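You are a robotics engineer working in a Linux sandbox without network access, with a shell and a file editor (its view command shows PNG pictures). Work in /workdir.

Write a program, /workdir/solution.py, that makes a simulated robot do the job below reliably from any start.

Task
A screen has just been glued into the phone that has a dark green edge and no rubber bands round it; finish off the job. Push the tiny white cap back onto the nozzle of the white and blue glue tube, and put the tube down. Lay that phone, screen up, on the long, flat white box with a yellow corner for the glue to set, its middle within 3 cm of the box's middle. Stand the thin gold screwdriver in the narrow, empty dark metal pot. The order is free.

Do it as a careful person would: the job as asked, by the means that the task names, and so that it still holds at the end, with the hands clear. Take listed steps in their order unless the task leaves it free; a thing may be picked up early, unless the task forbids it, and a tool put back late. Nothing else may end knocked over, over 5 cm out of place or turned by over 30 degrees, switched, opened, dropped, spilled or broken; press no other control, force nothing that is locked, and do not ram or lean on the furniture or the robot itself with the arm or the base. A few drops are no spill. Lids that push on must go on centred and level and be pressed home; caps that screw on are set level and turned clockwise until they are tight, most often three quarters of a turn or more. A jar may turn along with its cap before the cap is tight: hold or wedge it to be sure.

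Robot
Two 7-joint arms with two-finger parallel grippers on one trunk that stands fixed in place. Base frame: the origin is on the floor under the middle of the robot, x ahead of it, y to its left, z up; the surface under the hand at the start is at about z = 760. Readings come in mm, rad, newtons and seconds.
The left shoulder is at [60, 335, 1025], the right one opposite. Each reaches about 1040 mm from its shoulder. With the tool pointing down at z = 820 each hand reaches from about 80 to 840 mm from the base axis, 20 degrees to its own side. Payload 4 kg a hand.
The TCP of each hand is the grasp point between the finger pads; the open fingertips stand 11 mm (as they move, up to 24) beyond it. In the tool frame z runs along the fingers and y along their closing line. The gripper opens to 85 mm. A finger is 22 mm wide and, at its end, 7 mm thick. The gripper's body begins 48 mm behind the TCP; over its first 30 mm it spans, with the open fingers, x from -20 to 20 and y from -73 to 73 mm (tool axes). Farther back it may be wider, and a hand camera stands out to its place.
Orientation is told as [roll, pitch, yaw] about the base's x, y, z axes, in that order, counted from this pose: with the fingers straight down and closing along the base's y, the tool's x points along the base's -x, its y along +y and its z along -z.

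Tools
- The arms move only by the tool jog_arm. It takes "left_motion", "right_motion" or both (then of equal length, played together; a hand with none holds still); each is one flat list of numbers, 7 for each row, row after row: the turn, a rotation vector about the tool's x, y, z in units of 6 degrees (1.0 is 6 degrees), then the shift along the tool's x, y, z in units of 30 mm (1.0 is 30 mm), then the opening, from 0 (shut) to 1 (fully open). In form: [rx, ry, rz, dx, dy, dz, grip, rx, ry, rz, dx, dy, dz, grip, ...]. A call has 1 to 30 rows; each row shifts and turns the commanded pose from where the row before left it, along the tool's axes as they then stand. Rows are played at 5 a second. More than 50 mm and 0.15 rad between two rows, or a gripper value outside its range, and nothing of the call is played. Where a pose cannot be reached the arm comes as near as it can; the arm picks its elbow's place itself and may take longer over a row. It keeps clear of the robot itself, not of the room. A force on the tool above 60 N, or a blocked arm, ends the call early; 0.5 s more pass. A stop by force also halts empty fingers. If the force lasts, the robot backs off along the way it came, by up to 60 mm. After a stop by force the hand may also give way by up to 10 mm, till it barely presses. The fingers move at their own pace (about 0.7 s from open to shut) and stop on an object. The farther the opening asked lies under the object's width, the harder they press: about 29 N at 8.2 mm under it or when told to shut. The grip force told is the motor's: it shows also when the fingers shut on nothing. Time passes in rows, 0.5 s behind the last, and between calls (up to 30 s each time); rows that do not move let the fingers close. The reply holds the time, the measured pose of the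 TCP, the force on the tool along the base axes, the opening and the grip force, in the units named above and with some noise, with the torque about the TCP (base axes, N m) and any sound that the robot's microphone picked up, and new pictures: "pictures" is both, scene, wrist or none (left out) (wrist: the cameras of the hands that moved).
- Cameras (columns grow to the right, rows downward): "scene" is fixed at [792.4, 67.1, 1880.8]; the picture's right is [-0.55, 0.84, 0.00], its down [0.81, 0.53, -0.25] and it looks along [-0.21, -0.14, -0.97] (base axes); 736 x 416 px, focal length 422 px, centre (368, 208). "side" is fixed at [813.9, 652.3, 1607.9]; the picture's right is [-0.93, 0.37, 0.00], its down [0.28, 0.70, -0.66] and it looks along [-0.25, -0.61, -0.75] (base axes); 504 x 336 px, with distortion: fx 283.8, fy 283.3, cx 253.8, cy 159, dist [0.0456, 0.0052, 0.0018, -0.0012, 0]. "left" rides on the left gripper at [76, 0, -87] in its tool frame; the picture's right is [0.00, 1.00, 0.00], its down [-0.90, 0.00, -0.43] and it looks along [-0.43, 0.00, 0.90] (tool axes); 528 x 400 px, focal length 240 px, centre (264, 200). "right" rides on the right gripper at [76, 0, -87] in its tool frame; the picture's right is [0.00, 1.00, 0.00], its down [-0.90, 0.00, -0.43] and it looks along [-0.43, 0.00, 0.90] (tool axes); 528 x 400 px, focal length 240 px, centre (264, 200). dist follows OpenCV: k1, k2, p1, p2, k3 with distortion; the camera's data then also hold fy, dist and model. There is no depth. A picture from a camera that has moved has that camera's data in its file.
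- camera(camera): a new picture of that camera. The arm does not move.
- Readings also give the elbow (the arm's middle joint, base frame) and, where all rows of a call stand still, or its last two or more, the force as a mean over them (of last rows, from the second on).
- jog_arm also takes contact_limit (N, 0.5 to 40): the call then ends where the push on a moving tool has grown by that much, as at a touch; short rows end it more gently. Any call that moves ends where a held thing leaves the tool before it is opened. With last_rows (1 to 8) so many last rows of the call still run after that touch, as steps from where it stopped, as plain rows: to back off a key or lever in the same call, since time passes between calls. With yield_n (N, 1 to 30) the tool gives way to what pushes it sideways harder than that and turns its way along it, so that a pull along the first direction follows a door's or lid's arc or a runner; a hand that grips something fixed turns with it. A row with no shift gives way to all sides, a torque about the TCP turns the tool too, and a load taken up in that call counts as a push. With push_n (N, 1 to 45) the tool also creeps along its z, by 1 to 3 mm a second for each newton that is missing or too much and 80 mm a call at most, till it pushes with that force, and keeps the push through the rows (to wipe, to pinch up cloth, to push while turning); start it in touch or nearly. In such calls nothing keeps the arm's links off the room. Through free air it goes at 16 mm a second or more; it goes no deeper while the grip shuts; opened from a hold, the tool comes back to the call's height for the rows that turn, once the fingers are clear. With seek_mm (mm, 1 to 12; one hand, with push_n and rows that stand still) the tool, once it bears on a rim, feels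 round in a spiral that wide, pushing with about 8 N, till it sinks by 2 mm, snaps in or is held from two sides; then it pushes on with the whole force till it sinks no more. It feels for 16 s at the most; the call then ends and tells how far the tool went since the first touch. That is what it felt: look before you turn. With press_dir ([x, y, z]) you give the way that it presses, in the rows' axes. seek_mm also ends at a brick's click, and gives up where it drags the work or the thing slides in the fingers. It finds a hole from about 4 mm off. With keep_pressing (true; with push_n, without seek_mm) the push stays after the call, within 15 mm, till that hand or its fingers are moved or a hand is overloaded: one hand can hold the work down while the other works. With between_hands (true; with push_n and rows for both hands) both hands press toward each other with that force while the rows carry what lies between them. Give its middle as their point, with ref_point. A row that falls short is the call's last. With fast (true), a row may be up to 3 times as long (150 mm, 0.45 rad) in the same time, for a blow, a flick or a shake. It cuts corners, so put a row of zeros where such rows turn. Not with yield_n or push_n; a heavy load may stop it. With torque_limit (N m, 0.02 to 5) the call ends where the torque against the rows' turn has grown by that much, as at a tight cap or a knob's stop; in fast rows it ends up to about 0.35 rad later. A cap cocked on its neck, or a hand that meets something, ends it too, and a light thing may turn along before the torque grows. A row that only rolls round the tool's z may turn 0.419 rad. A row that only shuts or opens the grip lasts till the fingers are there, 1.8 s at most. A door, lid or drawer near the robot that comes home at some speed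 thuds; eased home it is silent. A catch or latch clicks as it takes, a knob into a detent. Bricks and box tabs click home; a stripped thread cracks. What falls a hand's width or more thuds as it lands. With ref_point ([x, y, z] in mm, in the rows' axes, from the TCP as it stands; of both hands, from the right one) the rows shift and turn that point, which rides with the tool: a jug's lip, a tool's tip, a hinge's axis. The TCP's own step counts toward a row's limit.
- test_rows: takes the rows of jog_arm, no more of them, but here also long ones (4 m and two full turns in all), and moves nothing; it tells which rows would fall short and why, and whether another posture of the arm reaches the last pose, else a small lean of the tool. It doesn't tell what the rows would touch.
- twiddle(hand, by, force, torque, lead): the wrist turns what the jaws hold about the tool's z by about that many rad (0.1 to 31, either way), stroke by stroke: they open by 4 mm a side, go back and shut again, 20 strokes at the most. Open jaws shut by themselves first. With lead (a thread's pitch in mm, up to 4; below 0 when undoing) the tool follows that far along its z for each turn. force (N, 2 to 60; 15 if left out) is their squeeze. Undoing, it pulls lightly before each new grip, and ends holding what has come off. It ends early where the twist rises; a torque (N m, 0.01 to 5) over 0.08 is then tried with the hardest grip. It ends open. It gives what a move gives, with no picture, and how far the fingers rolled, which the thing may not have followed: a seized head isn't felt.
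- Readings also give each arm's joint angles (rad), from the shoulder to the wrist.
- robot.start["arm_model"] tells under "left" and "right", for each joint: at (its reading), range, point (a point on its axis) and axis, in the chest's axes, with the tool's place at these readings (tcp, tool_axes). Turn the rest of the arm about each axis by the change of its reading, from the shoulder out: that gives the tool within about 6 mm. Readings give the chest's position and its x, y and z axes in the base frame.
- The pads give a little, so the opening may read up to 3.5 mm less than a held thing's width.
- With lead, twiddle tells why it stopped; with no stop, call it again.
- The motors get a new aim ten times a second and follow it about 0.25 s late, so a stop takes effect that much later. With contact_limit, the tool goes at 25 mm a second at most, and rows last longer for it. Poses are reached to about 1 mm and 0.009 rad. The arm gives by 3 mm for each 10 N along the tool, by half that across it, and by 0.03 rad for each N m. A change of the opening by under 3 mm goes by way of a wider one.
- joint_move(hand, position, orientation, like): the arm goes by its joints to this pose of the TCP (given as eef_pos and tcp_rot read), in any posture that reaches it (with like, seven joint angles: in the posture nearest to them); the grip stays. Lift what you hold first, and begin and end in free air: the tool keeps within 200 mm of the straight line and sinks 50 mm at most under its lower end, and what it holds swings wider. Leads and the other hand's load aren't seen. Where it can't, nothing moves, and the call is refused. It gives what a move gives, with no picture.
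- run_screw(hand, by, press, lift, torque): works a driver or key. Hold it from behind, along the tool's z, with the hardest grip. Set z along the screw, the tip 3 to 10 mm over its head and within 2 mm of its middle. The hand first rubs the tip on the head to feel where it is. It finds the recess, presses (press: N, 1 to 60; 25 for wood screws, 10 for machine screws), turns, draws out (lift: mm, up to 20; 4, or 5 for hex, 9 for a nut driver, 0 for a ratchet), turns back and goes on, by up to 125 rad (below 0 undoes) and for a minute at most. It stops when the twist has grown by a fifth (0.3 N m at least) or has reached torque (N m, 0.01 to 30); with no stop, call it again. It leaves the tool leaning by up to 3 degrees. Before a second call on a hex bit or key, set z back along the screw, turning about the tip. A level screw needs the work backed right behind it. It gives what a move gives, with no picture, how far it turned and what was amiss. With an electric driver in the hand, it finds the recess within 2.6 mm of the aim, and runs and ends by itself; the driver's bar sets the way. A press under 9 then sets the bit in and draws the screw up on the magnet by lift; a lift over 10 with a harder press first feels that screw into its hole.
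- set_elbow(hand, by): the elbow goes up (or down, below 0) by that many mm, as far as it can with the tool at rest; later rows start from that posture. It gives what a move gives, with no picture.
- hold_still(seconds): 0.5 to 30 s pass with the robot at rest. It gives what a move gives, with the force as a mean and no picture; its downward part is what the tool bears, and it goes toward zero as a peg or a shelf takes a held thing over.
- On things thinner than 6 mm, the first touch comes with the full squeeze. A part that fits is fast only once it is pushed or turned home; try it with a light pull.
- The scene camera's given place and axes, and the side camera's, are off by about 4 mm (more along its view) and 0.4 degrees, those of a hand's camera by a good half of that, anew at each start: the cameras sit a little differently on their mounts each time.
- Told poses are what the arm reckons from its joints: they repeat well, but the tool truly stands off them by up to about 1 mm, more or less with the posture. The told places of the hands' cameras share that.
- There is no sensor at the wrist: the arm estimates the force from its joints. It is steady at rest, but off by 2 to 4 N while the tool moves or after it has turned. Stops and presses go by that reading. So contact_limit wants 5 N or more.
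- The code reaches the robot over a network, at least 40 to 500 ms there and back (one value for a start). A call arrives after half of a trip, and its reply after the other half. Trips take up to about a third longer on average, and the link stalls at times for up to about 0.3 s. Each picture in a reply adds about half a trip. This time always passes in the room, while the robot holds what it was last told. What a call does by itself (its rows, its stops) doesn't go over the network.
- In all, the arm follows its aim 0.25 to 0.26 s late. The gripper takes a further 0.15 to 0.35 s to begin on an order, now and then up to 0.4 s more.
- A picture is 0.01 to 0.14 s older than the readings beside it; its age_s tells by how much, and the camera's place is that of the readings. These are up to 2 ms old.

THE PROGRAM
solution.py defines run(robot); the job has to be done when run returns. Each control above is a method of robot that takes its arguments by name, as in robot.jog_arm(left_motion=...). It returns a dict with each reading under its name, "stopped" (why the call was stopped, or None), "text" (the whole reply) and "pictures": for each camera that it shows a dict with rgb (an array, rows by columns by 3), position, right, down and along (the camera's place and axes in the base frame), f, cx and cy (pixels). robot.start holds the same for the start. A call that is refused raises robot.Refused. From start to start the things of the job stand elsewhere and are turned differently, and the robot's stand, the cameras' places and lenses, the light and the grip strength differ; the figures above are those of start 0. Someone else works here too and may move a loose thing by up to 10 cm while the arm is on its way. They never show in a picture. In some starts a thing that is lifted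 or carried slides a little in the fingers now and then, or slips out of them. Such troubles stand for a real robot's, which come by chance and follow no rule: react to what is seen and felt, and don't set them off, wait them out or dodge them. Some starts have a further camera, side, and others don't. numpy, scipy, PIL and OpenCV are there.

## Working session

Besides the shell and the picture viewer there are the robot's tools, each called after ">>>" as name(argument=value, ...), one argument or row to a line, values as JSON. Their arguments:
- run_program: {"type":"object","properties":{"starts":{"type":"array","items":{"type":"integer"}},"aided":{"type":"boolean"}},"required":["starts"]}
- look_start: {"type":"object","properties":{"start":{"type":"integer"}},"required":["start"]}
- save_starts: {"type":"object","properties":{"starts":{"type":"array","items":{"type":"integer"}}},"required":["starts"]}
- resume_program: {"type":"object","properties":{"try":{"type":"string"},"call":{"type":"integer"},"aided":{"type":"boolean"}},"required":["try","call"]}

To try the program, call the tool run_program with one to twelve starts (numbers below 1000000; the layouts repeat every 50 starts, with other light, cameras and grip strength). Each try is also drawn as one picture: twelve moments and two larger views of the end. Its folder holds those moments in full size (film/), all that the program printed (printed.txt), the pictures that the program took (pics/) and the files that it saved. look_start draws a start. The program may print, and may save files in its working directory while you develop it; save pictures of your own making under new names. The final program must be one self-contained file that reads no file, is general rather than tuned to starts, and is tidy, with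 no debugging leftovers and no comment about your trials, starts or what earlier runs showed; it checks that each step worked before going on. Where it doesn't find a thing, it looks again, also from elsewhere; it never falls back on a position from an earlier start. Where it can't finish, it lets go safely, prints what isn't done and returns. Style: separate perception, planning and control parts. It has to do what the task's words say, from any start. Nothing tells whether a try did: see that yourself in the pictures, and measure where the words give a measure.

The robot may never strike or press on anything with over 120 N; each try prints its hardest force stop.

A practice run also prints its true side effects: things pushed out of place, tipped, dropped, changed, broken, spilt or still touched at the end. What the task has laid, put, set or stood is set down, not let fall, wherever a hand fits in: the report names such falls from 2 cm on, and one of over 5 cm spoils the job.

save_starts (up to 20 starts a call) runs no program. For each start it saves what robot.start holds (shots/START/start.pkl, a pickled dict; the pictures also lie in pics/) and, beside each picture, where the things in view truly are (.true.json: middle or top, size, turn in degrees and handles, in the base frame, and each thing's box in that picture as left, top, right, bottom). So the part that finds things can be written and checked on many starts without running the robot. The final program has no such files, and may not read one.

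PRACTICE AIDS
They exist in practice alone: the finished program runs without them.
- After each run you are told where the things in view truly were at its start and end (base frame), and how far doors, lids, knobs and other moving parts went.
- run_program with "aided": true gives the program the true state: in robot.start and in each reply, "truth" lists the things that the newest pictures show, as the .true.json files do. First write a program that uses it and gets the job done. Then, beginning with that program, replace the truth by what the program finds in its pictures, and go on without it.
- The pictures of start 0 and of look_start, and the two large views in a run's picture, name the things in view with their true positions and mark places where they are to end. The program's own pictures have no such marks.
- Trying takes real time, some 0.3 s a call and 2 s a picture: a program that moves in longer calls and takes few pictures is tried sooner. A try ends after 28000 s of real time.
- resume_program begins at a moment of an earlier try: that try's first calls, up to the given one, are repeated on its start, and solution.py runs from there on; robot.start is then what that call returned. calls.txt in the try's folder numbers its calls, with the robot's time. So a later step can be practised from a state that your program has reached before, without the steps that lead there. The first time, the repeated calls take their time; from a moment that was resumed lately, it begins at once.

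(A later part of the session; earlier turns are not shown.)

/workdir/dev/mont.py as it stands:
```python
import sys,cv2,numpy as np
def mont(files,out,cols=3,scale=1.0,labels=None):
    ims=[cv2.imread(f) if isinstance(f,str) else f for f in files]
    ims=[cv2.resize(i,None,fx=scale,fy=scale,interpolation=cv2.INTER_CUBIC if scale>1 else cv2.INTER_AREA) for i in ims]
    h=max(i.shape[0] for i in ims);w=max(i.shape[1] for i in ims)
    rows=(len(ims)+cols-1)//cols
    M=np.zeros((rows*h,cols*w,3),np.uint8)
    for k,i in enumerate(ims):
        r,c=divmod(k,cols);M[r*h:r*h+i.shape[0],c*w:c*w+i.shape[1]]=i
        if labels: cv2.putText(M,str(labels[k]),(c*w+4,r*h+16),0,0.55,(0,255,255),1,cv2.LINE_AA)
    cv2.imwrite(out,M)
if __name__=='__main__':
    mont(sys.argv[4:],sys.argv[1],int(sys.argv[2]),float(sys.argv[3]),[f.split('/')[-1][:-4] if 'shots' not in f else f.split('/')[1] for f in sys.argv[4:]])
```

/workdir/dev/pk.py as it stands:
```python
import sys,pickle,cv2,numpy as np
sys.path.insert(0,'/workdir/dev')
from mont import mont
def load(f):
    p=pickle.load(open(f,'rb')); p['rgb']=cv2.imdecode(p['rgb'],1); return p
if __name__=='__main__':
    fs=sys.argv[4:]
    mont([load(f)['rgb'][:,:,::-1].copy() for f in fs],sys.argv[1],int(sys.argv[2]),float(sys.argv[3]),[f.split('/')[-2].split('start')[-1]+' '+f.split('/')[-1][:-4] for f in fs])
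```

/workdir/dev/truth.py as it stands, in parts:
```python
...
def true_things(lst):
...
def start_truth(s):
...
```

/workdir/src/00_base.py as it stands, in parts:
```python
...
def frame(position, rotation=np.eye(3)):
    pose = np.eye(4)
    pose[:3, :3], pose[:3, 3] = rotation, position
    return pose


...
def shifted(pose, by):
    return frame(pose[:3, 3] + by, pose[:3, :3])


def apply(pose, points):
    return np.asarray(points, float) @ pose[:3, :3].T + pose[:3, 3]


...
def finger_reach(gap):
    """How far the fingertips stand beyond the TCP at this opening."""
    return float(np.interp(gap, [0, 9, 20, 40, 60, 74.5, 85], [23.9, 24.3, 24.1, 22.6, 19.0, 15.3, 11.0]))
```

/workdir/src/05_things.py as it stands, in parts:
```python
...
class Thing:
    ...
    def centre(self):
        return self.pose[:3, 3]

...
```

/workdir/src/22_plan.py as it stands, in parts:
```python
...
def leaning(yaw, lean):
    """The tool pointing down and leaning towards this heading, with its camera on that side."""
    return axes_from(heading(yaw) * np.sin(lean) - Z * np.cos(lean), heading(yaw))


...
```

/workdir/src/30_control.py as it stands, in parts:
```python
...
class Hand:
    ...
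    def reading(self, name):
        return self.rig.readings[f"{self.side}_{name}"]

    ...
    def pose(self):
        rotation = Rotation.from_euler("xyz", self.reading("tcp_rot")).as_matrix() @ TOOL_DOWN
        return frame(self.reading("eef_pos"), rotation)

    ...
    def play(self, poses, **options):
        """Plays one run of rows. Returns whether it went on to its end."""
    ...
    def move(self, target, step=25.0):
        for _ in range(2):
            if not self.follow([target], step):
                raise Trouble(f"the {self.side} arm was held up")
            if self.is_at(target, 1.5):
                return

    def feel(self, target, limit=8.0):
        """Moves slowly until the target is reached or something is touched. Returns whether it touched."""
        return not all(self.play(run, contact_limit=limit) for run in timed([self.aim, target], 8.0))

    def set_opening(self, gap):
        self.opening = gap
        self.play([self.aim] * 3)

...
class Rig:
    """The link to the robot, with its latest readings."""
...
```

View /tmp/a.png

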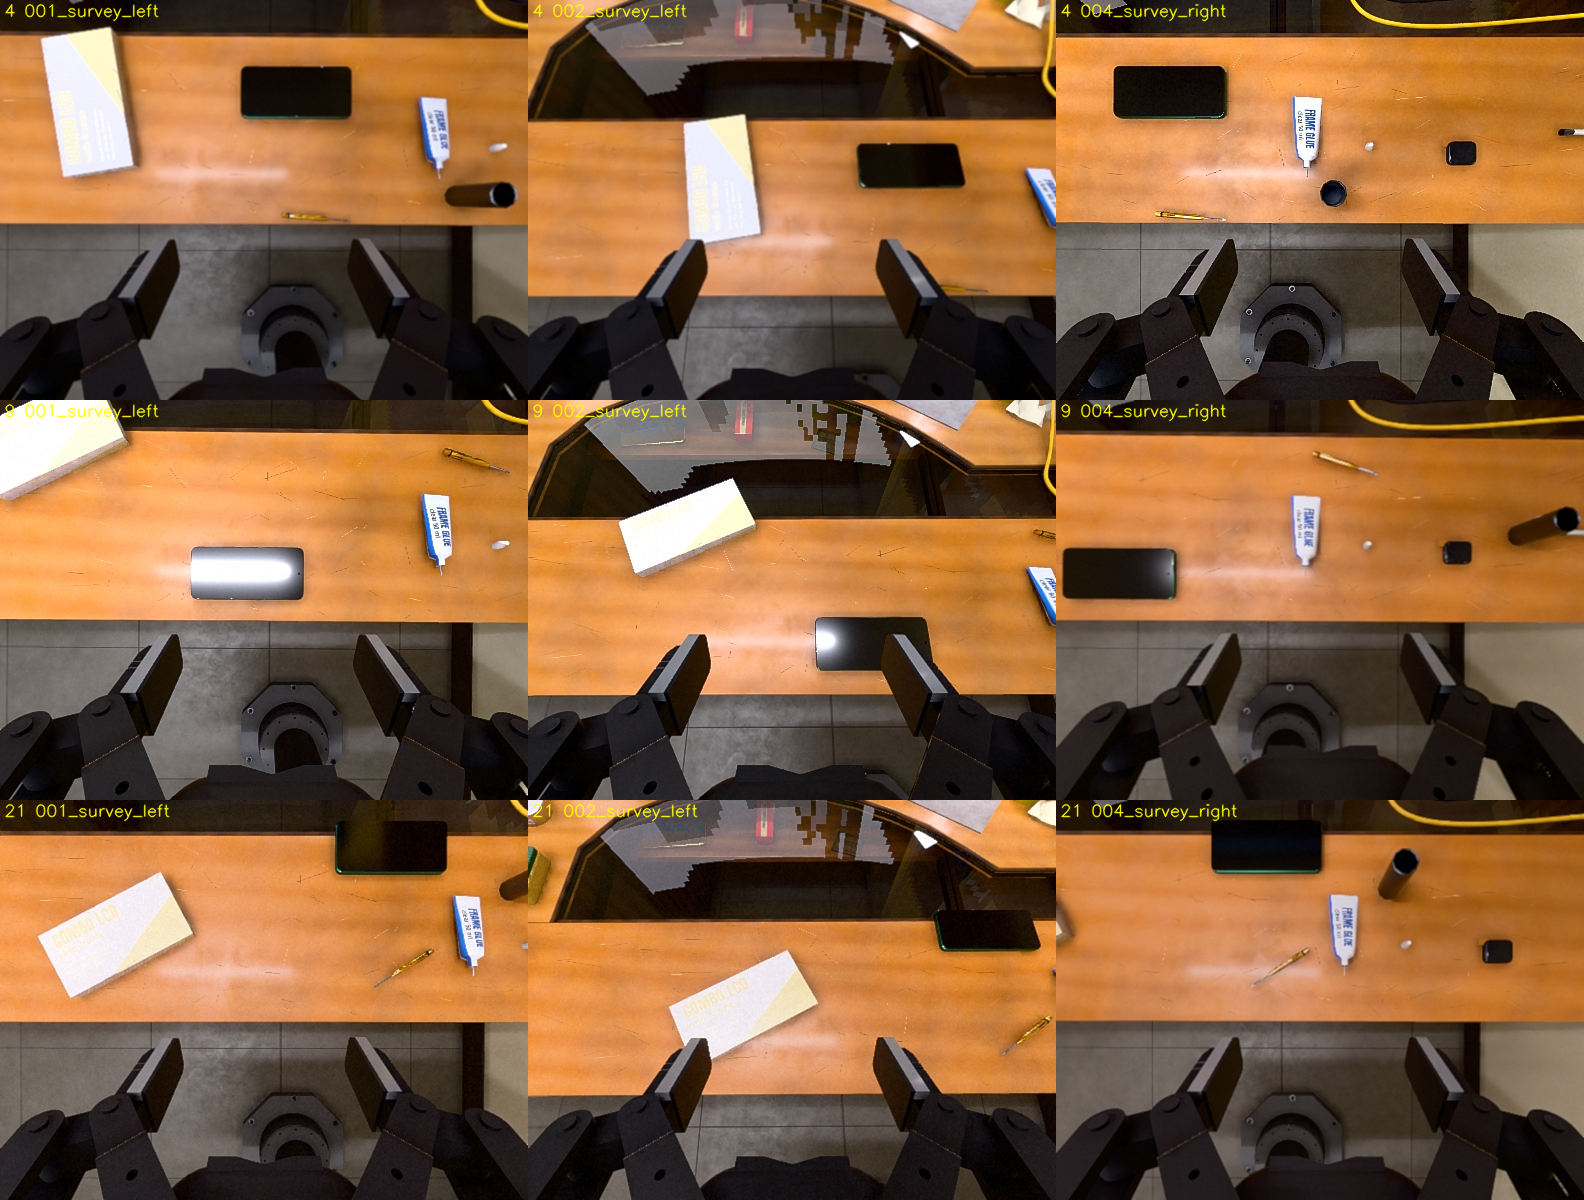

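View /tmp/b.png

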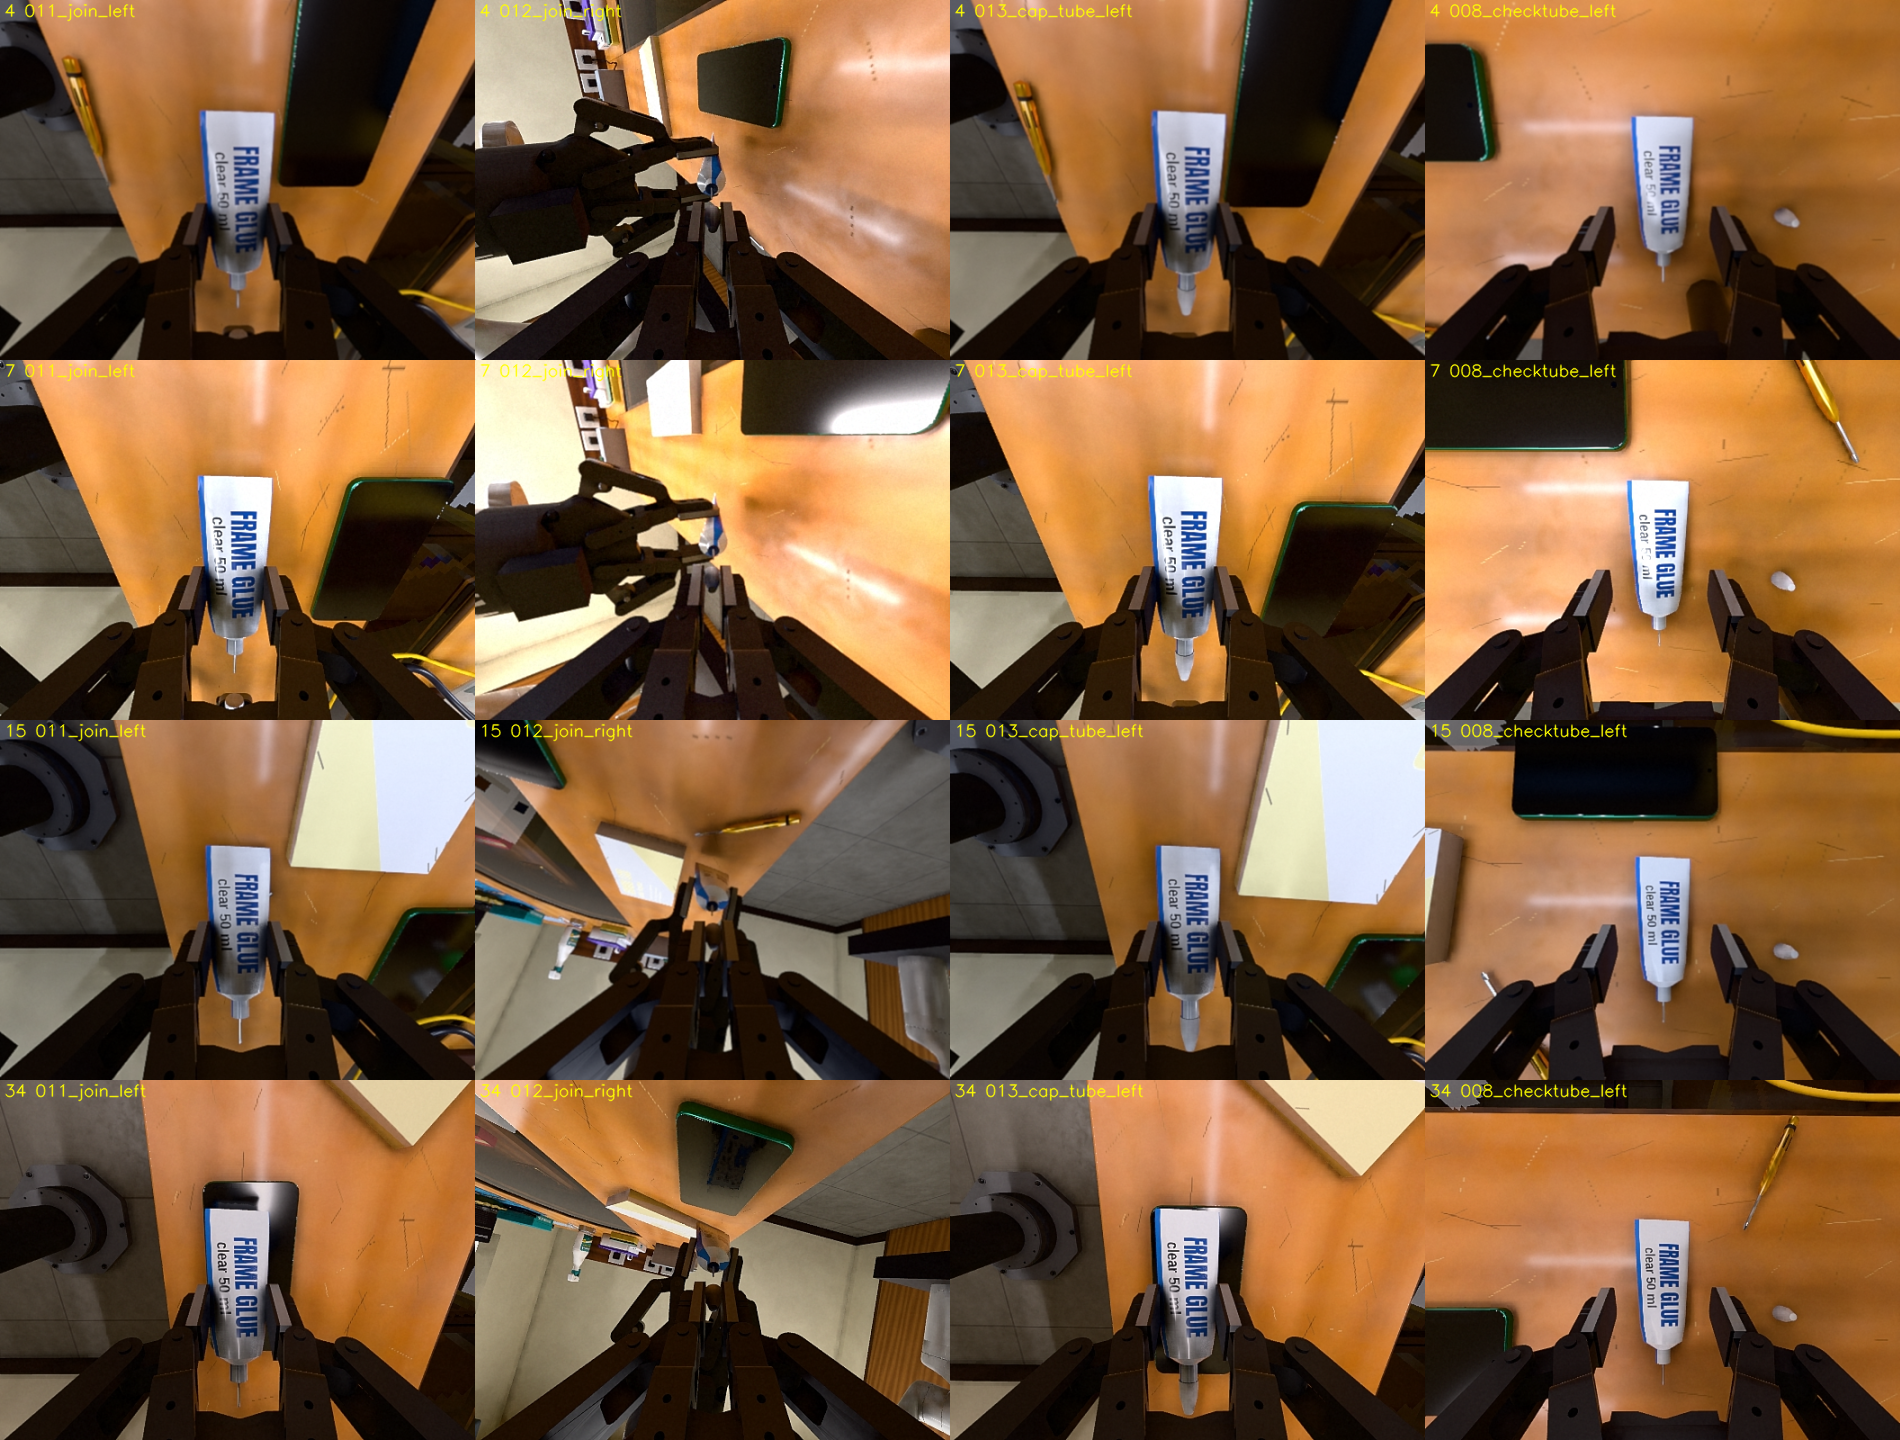

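```bash
cd /workdir && cat > dev/zoom.py <<'E'
import sys,cv2,numpy as np
sys.path.insert(0,'/workdir/dev')
from pk import load
from mont import mont
# zoom.py out cols scale x0 y0 x1 y1 gamma files
out,cols,sc=sys.argv[1],int(sys.argv[2]),float(sys.argv[3]); x0,y0,x1,y1=map(int,sys.argv[4:8]); g=float(sys.argv[8]); fs=sys.argv[9:]
mont([cv2.resize((255*(load(f)['rgb'][y0:y1,x0:x1,::-1]/255.)**g).astype(np.uint8),None,fx=sc,fy=sc,interpolation=cv2.INTER_CUBIC) for f in fs],out,cols,1,[f.split('/')[-2].split('start')[-1]+' '+f.split('/')[-1][:-4] for f in fs])
E
python3 dev/zoom.py /tmp/a.png 6 3 214 160 314 280 0.6 runs/010_start*/*heldcap* $(for s in 4 5 7 9 11 14 15 21 34; do ls runs/013_start$s/*join_right* | head -1; done) runs/013_start23/03[46]_join_right.pkl runs/013_start23/046_join_right.pkl
```

```text
Traceback (most recent call last):
  File "/workdir/dev/zoom.py", line 7, in <module>
    mont([cv2.resize((255*(load(f)['rgb'][y0:y1,x0:x1,::-1]/255.)**g).astype(np.uint8),None,fx=sc,fy=sc,interpolation=cv2.INTER_CUBIC) for f in fs],out,cols,1,[f.split('/')[-2].split('start')[-1]+' '+f.split('/')[-1][:-4] for f in fs])
                           ~~~~^^^
  File "/workdir/dev/pk.py", line 5, in load
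    p=pickle.load(open(f,'rb')); p['rgb']=cv2.imdecode(p['rgb'],1); return p
                  ~~~~^^^^^^^^
FileNotFoundError: [Errno 2] No such file or directory: 'runs/013_start23/03[46]_join_right.pkl'
```

View /tmp/a.png

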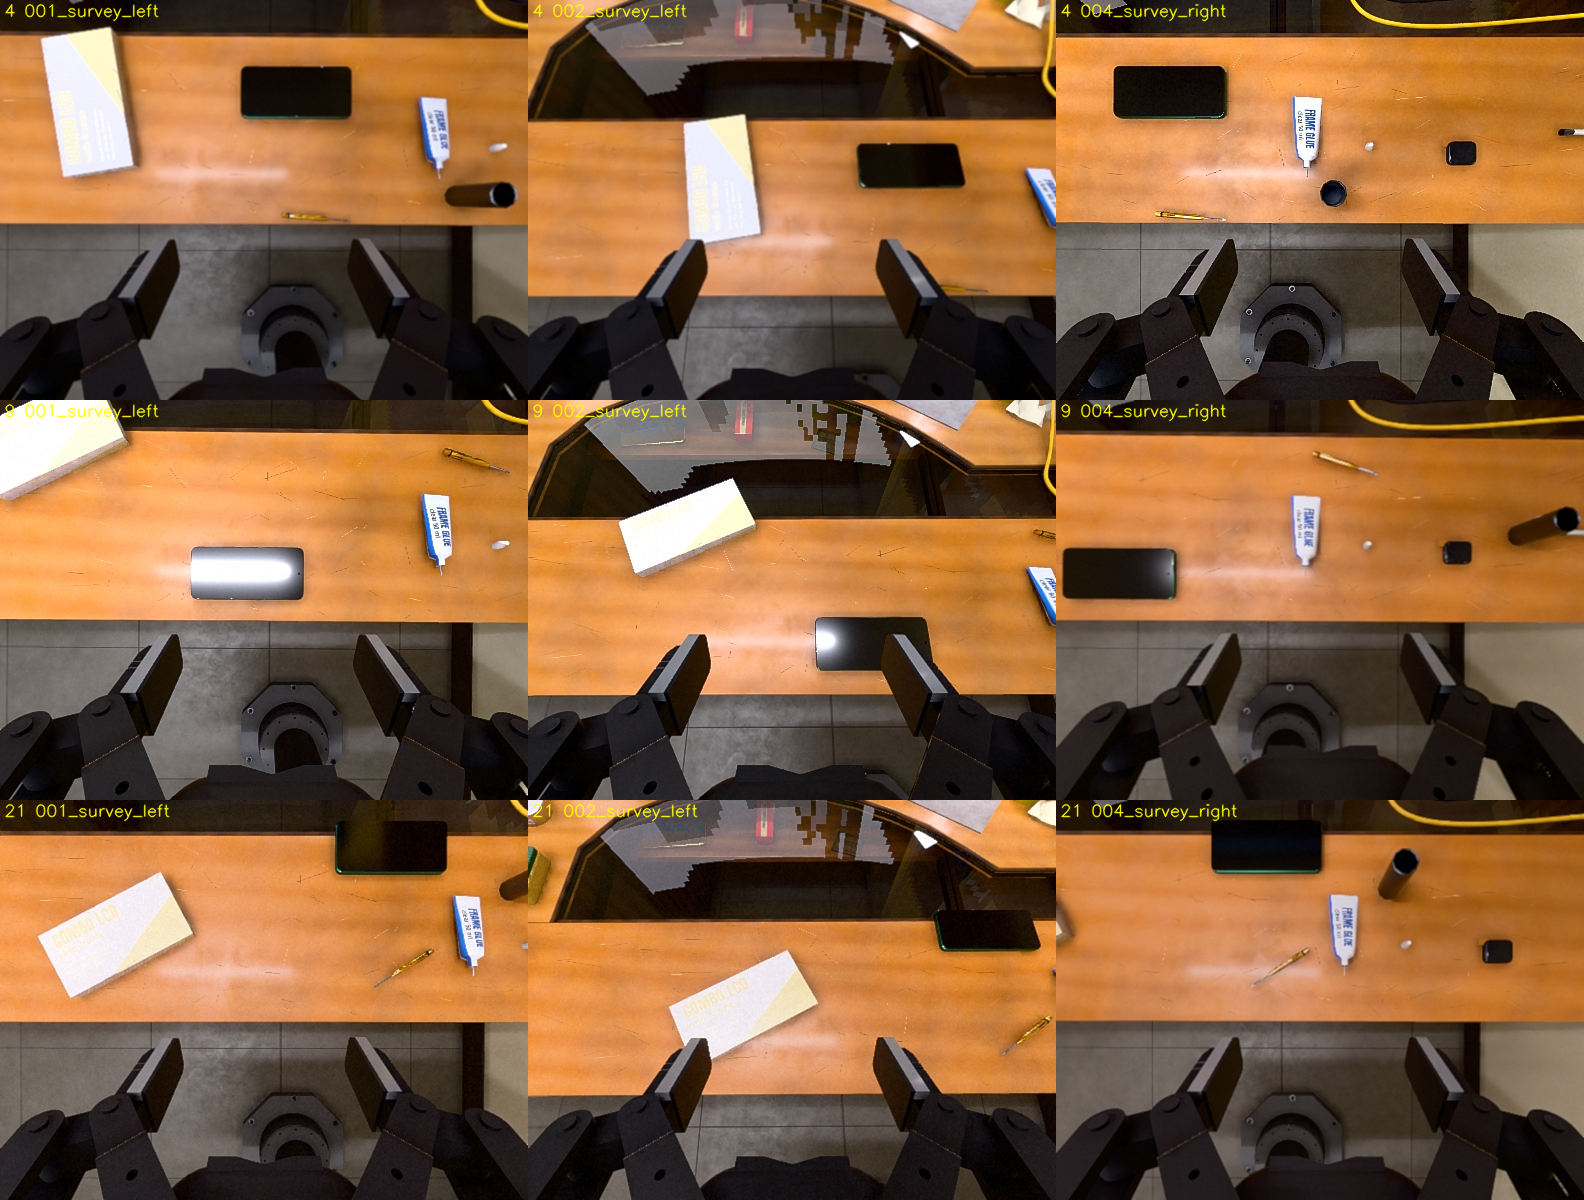

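```bash
cd /workdir && python3 dev/zoom.py /tmp/z.png 6 2.5 214 160 314 280 0.6 runs/010_start*/*heldcap* $(for s in 4 5 7 9 11 14 15 21 34; do ls runs/013_start$s/*join_right* | head -1; done) $(ls runs/013_start23/*join_right* | sed -n '1p;4p;9p')
```

```text
(no output)
```

View /tmp/z.png

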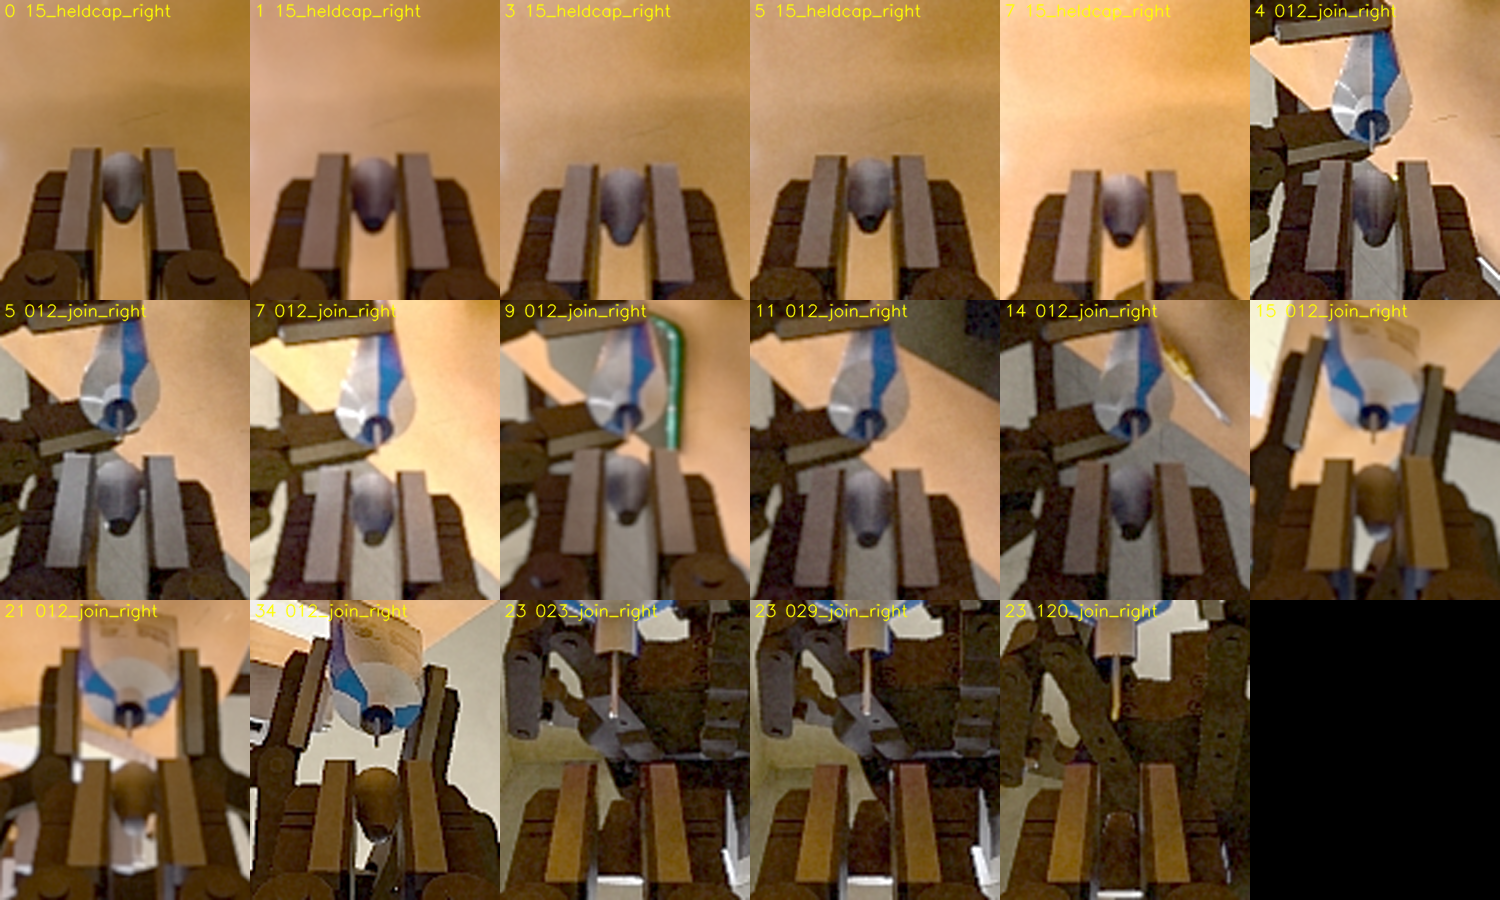

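```bash
cd /workdir
python3 - <<'E'
import sys; sys.path.insert(0,'/workdir'); import solution as S, numpy as np
rows=[]
for s in range(35):
    l,o=S.start_truth(s); th,_=S.true_things(l); e=527+o[0]
    rows.append((s,o[:2].astype(int).tolist(),{n:(int(t.centre[0]-e),int(t.centre[1]-o[1]),int(np.degrees(t.yaw))) for n,t in th.items() if n in('phone','box','pot','driver')}))
for n in('phone','box','pot','driver'):
    print(n,sorted([r[2][n] for r in rows if n in r[2]]))
print(sorted(set(map(str,[r[1] for r in rows]))))
E
```

```text
phone [(40, 113, -89), (49, 238, -89), (57, 201, -89), (60, 205, -89), (70, 129, -89), (75, 59, -89), (86, 58, -89), (94, 134, -89), (121, 125, -89), (146, 284, -89), (149, 66, -89), (165, 63, -89), (172, 72, -89), (180, 135, -89), (181, 103, -89), (186, 58, -89), (186, 121, -89), (192, 124, -89), (206, 134, -89), (213, 213, -89), (216, 59, -89), (217, 128, -89), (221, 82, -89), (227, 295, -89), (229, 38, -89), (232, 130, -89), (238, 126, -89), (240, -24, -89), (241, 62, -89), (242, 49, -89), (250, 129, -89), (250, 217, -89), (252, 149, -89), (256, 129, -89), (260, 5, -89)]
box [(65, 366, 43), (66, 412, -80), (68, 287, -82), (79, 371, 43), (83, 506, -173), (89, 448, -56), (98, 417, -140), (105, 307, -87), (114, 434, -62), (115, 469, -167), (121, 520, -138), (128, 324, -36), (135, 365, -160), (141, 347, 42), (146, 439, 53), (148, 193, -94), (148, 383, 97), (160, 421, 9), (165, 496, -163), (166, 319, -42), (178, 342, -94), (180, 485, -162), (181, 403, 4), (182, 383, 117), (185, 473, -71), (194, 496, -109), (197, 353, -76), (232, 304, 29), (237, 415, -89), (241, 313, -89), (244, 479, -64), (246, 367, 117), (251, 184, 25), (252, 382, -23), (254, 458, -147)]
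pot [(12, -242, 59), (14, -232, 140), (16, -56, -59), (27, -209, -94), (30, -159, 103), (32, -232, 65), (34, -95, -152), (35, -340, 77), (52, -218, 12), (74, -352, 105), (93, -341, 163), (93, -222, 92), (94, -380, -35), (120, -372, 25), (144, -273, -106), (153, -173, 66), (154, -190, -153), (180, -418, -10), (181, -428, -37), (183, -299, 70), (184, -126, 106), (195, -416, 63), (205, -299, 23), (222, -45, 81), (232, -187, -28), (233, -48, 57), (234, -437, -91), (235, -73, -147), (237, -78, -85), (240, -290, 19), (245, -270, -125), (248, -26, -35), (251, -383, 4), (252, -379, 172), (260, -36, -85)]
driver [(2, 106, -95), (5, -18, 77), (23, -152, -144), (23, -36, 82), (31, 97, 106), (31, 181, 6), (32, 190, -109), (42, 198, 61), (43, 186, -113), (45, 168, -68), (47, 41, 36), (66, 131, -58), (67, 142, -133), (68, 90, 6), (70, 30, 122), (73, 69, 87), (74, 224, -163), (90, 74, 109), (92, 37, 122), (92, 226, -96), (115, 44, -15), (115, 75, 89), (130, -148, 92), (148, 87, 120), (166, -144, 124), (211, -145, 155), (221, -117, -108), (223, 182, -85), (226, -163, -145), (226, -29, -70), (229, 83, -37), (230, 6, -179), (238, -69, -173), (239, -98, -174), (244, 156, -112)]
['[0, -100]', '[0, -50]', '[0, 0]', '[100, -100]', '[100, -50]', '[100, 0]', '[50, -100]', '[50, -50]', '[50, 0]']
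```

```bash
cd /workdir && cat > dev/e6.py <<'E'

def run(robot):
    robot.start.setdefault('arm_model',pickle.load(open('/workdir/shots/14/start.pkl','rb'))['arm_model']) if 0 else None
    rig=Rig(robot); h=rig.hands['right']; h.opening=28
    h.aim=h.pose; base=shifted(h.pose,-Z*(h.pose[2,3]-787.2))
    def show(tag):
        t=[t for t in rig.readings.get('truth',[]) if 'screwdriver' in t['name']]
        print(tag,h.pose[:3,3].round(1),h.gap,h.reading('wrist_force'),h.reading('grip_force'),rig.readings['stopped'],[(x['centre'],x['tilt']) for x in t],[l for l in rig.readings['text'].split('\n') if not l.startswith(('left','right','chest','time'))])
    for dz,steps in ((0,(12,0)),(1.2,(12,0)),(-1.5,(12,0)),(-1.5,(0,)),(-0.7,(0,)),(0,(0,)),(0,(5,0))):
        h.opening=20; h.move(shifted(base,Z*12)); h.feel(shifted(base,Z*dz)); show(f'dz {dz}')
        for g in steps: h.set_opening(g); show(f'  to {g}')
        h.aim=h.pose; h.set_opening(20)
E
cat src/00_base.py src/05_things.py src/18_bench.py dev/truth.py src/20_kin.py src/22_plan.py src/30_control.py dev/e6.py > solution.py
```

```text
(no output)
```

>>> resume_program(
  try="013_start14",
  call=66,
  aided=true,
)

```text
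start 14: the program ran to its end; ended at 198 s after 41 calls; force stops 0; side effects: none; picture: runs/014_start14/film.png
truly, at the start (base frame, mm): glue tube middle [699.0, -161.0, 768.0], turned -90.0 degrees; green phone middle [793.0, -41.0, 764.0], turned -90.0 degrees; screen box middle [698.0, 420.0, 769.0], turned -138.0 degrees; pentalobe screwdriver middle [609.0, 90.0, 764.0], turned 71.0 degrees; steel pot middle [629.0, -318.0, 795.0], turned 12.0 degrees; glue cap middle [680.0, -250.0, 769.0], turned -90.0 degrees; watch display middle [670.0, -380.0, 764.0], turned -90.0 degrees
truly, at the end (base frame, mm): glue tube middle [701.0, -159.0, 768.0], turned -95.0 degrees; green phone middle [793.0, -41.0, 764.0], turned -90.0 degrees; screen box middle [698.0, 420.0, 769.0], turned -138.0 degrees; pentalobe screwdriver middle [676.0, 31.0, 764.0], turned -135.0 degrees; steel pot middle [629.0, -318.0, 795.0], turned 12.0 degrees; glue cap middle [642.0, -152.0, 774.0], turned -171.0 degrees; watch display middle [670.0, -380.0, 764.0], turned -90.0 degrees
truly, parts that move: solder sucker plunger slides from 0 (shut) to 24 (open) mm: -0 at the start, -0 to -0 on the way, -0 at the end
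dz 0 [6.453e+02 5.000e-01 7.871e+02] 20.0 [0.4, -0.2, 0.0] 0.1 None [([674.0, 29.0, 764.0], 30)] []
  to 12 [6.453e+02 5.000e-01 7.871e+02] 12.0 [0.5, -0.3, 0.0] 0.2 None [([674.0, 29.0, 764.0], 30)] []
  to 0 [646.4   0.8 791.5] 0.0 [0.5, 0.1, 4.6] 22.9 None [([675.0, 29.0, 764.0], 30)] []
dz 1.2 [644.5  -0.  787.5] 20.0 [-0.7, -0.8, 1.4] 0.0 None [([675.0, 29.0, 764.0], 30)] []
  to 12 [644.5  -0.  787.5] 12.0 [-1.0, -0.7, 1.4] 0.0 None [([675.0, 29.0, 764.0], 30)] []
  to 0 [6.454e+02 5.000e-01 7.917e+02] 0.0 [-2.0, -1.3, 6.0] 26.4 None [([675.0, 30.0, 764.0], 30)] []
dz -1.5 [ 6.45e+02 -1.00e-01  7.85e+02] 20.0 [0.2, 0.6, -1.1] 0.0 None [([675.0, 30.0, 764.0], 30)] []
  to 12 [ 6.450e+02 -2.000e-01  7.851e+02] 12.0 [0.1, 0.4, -0.9] 0.0 None [([675.0, 30.0, 764.0], 30)] []
  to 0 [ 6.451e+02 -2.000e-01  7.851e+02] 8.3 [0.1, 0.7, -0.9] 32.8 None [([675.0, 30.0, 764.0], 29)] []
dz -1.5 [6.447e+02 3.000e-01 7.860e+02] 20.0 [0.7, 1.1, 1.4] 0.1 None [([675.0, 30.0, 764.0], 30)] []
  to 0 [6.447e+02 3.000e-01 7.860e+02] 8.3 [0.5, 1.2, 1.4] 33.5 None [([675.0, 30.0, 764.0], 30)] []
dz -0.7 [645.1   0.  786.5] 20.0 [0.7, 0.6, -0.4] 0.1 None [([675.0, 30.0, 764.0], 30)] []
  to 0 [645.1   0.  786.5] 8.3 [0.9, 0.3, -0.2] 33.3 None [([675.0, 30.0, 764.0], 30)] []
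dz 0 [6.450e+02 3.000e-01 7.872e+02] 19.5 [-0.3, 1.5, 0.4] 0.0 None [([675.0, 30.0, 764.0], 30)] []
  to 0 [6.459e+02 2.000e-01 7.916e+02] 0.0 [-0.7, 0.7, 5.4] 23.0 None [([675.0, 30.0, 764.0], 30)] []
dz 0 [6.440e+02 1.000e-01 7.866e+02] 20.0 [-1.3, 1.2, 0.8] 0.0 None [([675.0, 30.0, 764.0], 30)] []
  to 5 [6.449e+02 5.000e-01 7.864e+02] 8.3 [-0.3, 0.8, -1.1] 25.3 None [([676.0, 31.0, 764.0], 30)] []
  to 0 [6.449e+02 5.000e-01 7.864e+02] 8.3 [-0.4, 0.6, -1.1] 24.6 None [([676.0, 31.0, 764.0], 30)] []
```

```bash
cd /workdir && cat > dev/e6.py <<'E'

def run(robot):
    rig=Rig(robot); h=rig.hands['right']; h.opening=20
    h.aim=h.pose; p0=h.pose
    h.move(shifted(p0,Z*20))
    for lean in (30,45,15,0):
        R=leaning(np.radians(45),np.radians(lean)); tool=frame(np.array([620,-50,760.])-R@[-11,0,finger_reach(20)],R)
        h.move(shifted(tool,Z*20)); h.move(shifted(tool,Z*3))
        out=[]
        for dz in (0,-1.5,-3,-4.5):
            h.play([shifted(tool,Z*dz)]*3); out.append((round(float(apply(h.pose,[-11,0,finger_reach(20)])[2]-760),1),h.reading('wrist_force')[2]))
        h.move(shifted(tool,Z*25)); t=h.feel(shifted(tool,-Z*4),limit=7); a=(t,round(float(apply(h.pose,[-11,0,finger_reach(20)])[2]-760),1),h.reading('wrist_force')[2])
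        h.set_opening(0); b=(round(float(apply(h.pose,[-11,0,finger_reach(20)])[2]-760),1),h.reading('wrist_force')[2],h.gap)
        print(lean,out,a,b); h.opening=20; h.move(shifted(tool,Z*20))
E
cat src/00_base.py src/05_things.py src/18_bench.py dev/truth.py src/20_kin.py src/22_plan.py src/30_control.py dev/e6.py > solution.py
```

```text
(no output)
```

>>> resume_program(
  try="013_start14",
  call=66,
)

```text
start 14: the program ran to its end; ended at 211 s after 51 calls; force stops 0; side effects: none; picture: runs/015_start14/film.png
truly, at the start (base frame, mm): glue tube middle [699.0, -161.0, 768.0], turned -90.0 degrees; green phone middle [793.0, -41.0, 764.0], turned -90.0 degrees; screen box middle [698.0, 420.0, 769.0], turned -138.0 degrees; pentalobe screwdriver middle [609.0, 90.0, 764.0], turned 71.0 degrees; steel pot middle [629.0, -318.0, 795.0], turned 12.0 degrees; glue cap middle [680.0, -250.0, 769.0], turned -90.0 degrees; watch display middle [670.0, -380.0, 764.0], turned -90.0 degrees
truly, at the end (base frame, mm): glue tube middle [701.0, -159.0, 768.0], turned -95.0 degrees; green phone middle [793.0, -41.0, 764.0], turned -90.0 degrees; screen box middle [698.0, 420.0, 769.0], turned -138.0 degrees; pentalobe screwdriver middle [674.0, 29.0, 764.0], turned -135.0 degrees; steel pot middle [629.0, -318.0, 795.0], turned 12.0 degrees; glue cap middle [642.0, -152.0, 774.0], turned -171.0 degrees; watch display middle [670.0, -380.0, 764.0], turned -90.0 degrees; booster volt dial middle [615.0, 739.0, 778.0], turned to 0.0 degrees (shut 0.0, open 270.0)
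truly, parts that move: booster volt dial turns from 0 (shut) to 270 (open) degrees: 0 at the start, 0 to 0 on the way, 0 at the end
30 [(-0.4, -0.9), (-1.3, -1.0), (-1.6, 2.3), (-1.7, 3.8)] (False, -1.6, 6.1) (-1.8, 7.4, 0.0)
45 [(0.5, 1.6), (-1.3, 2.8), (-1.4, 5.7), (-1.4, 7.3)] (False, -1.2, 5.7) (-1.5, 4.3, 0.0)
15 [(-0.0, 0.7), (-1.0, 1.1), (-1.3, 4.1), (-1.3, 6.1)] (False, -1.4, 4.2) (-1.5, 5.0, 0.0)
0 [(-0.6, 1.5), (-1.6, 1.7), (-1.6, 3.7), (-1.7, 6.7)] (True, -1.6, 3.6) (-1.7, 2.8, 0.0)
```

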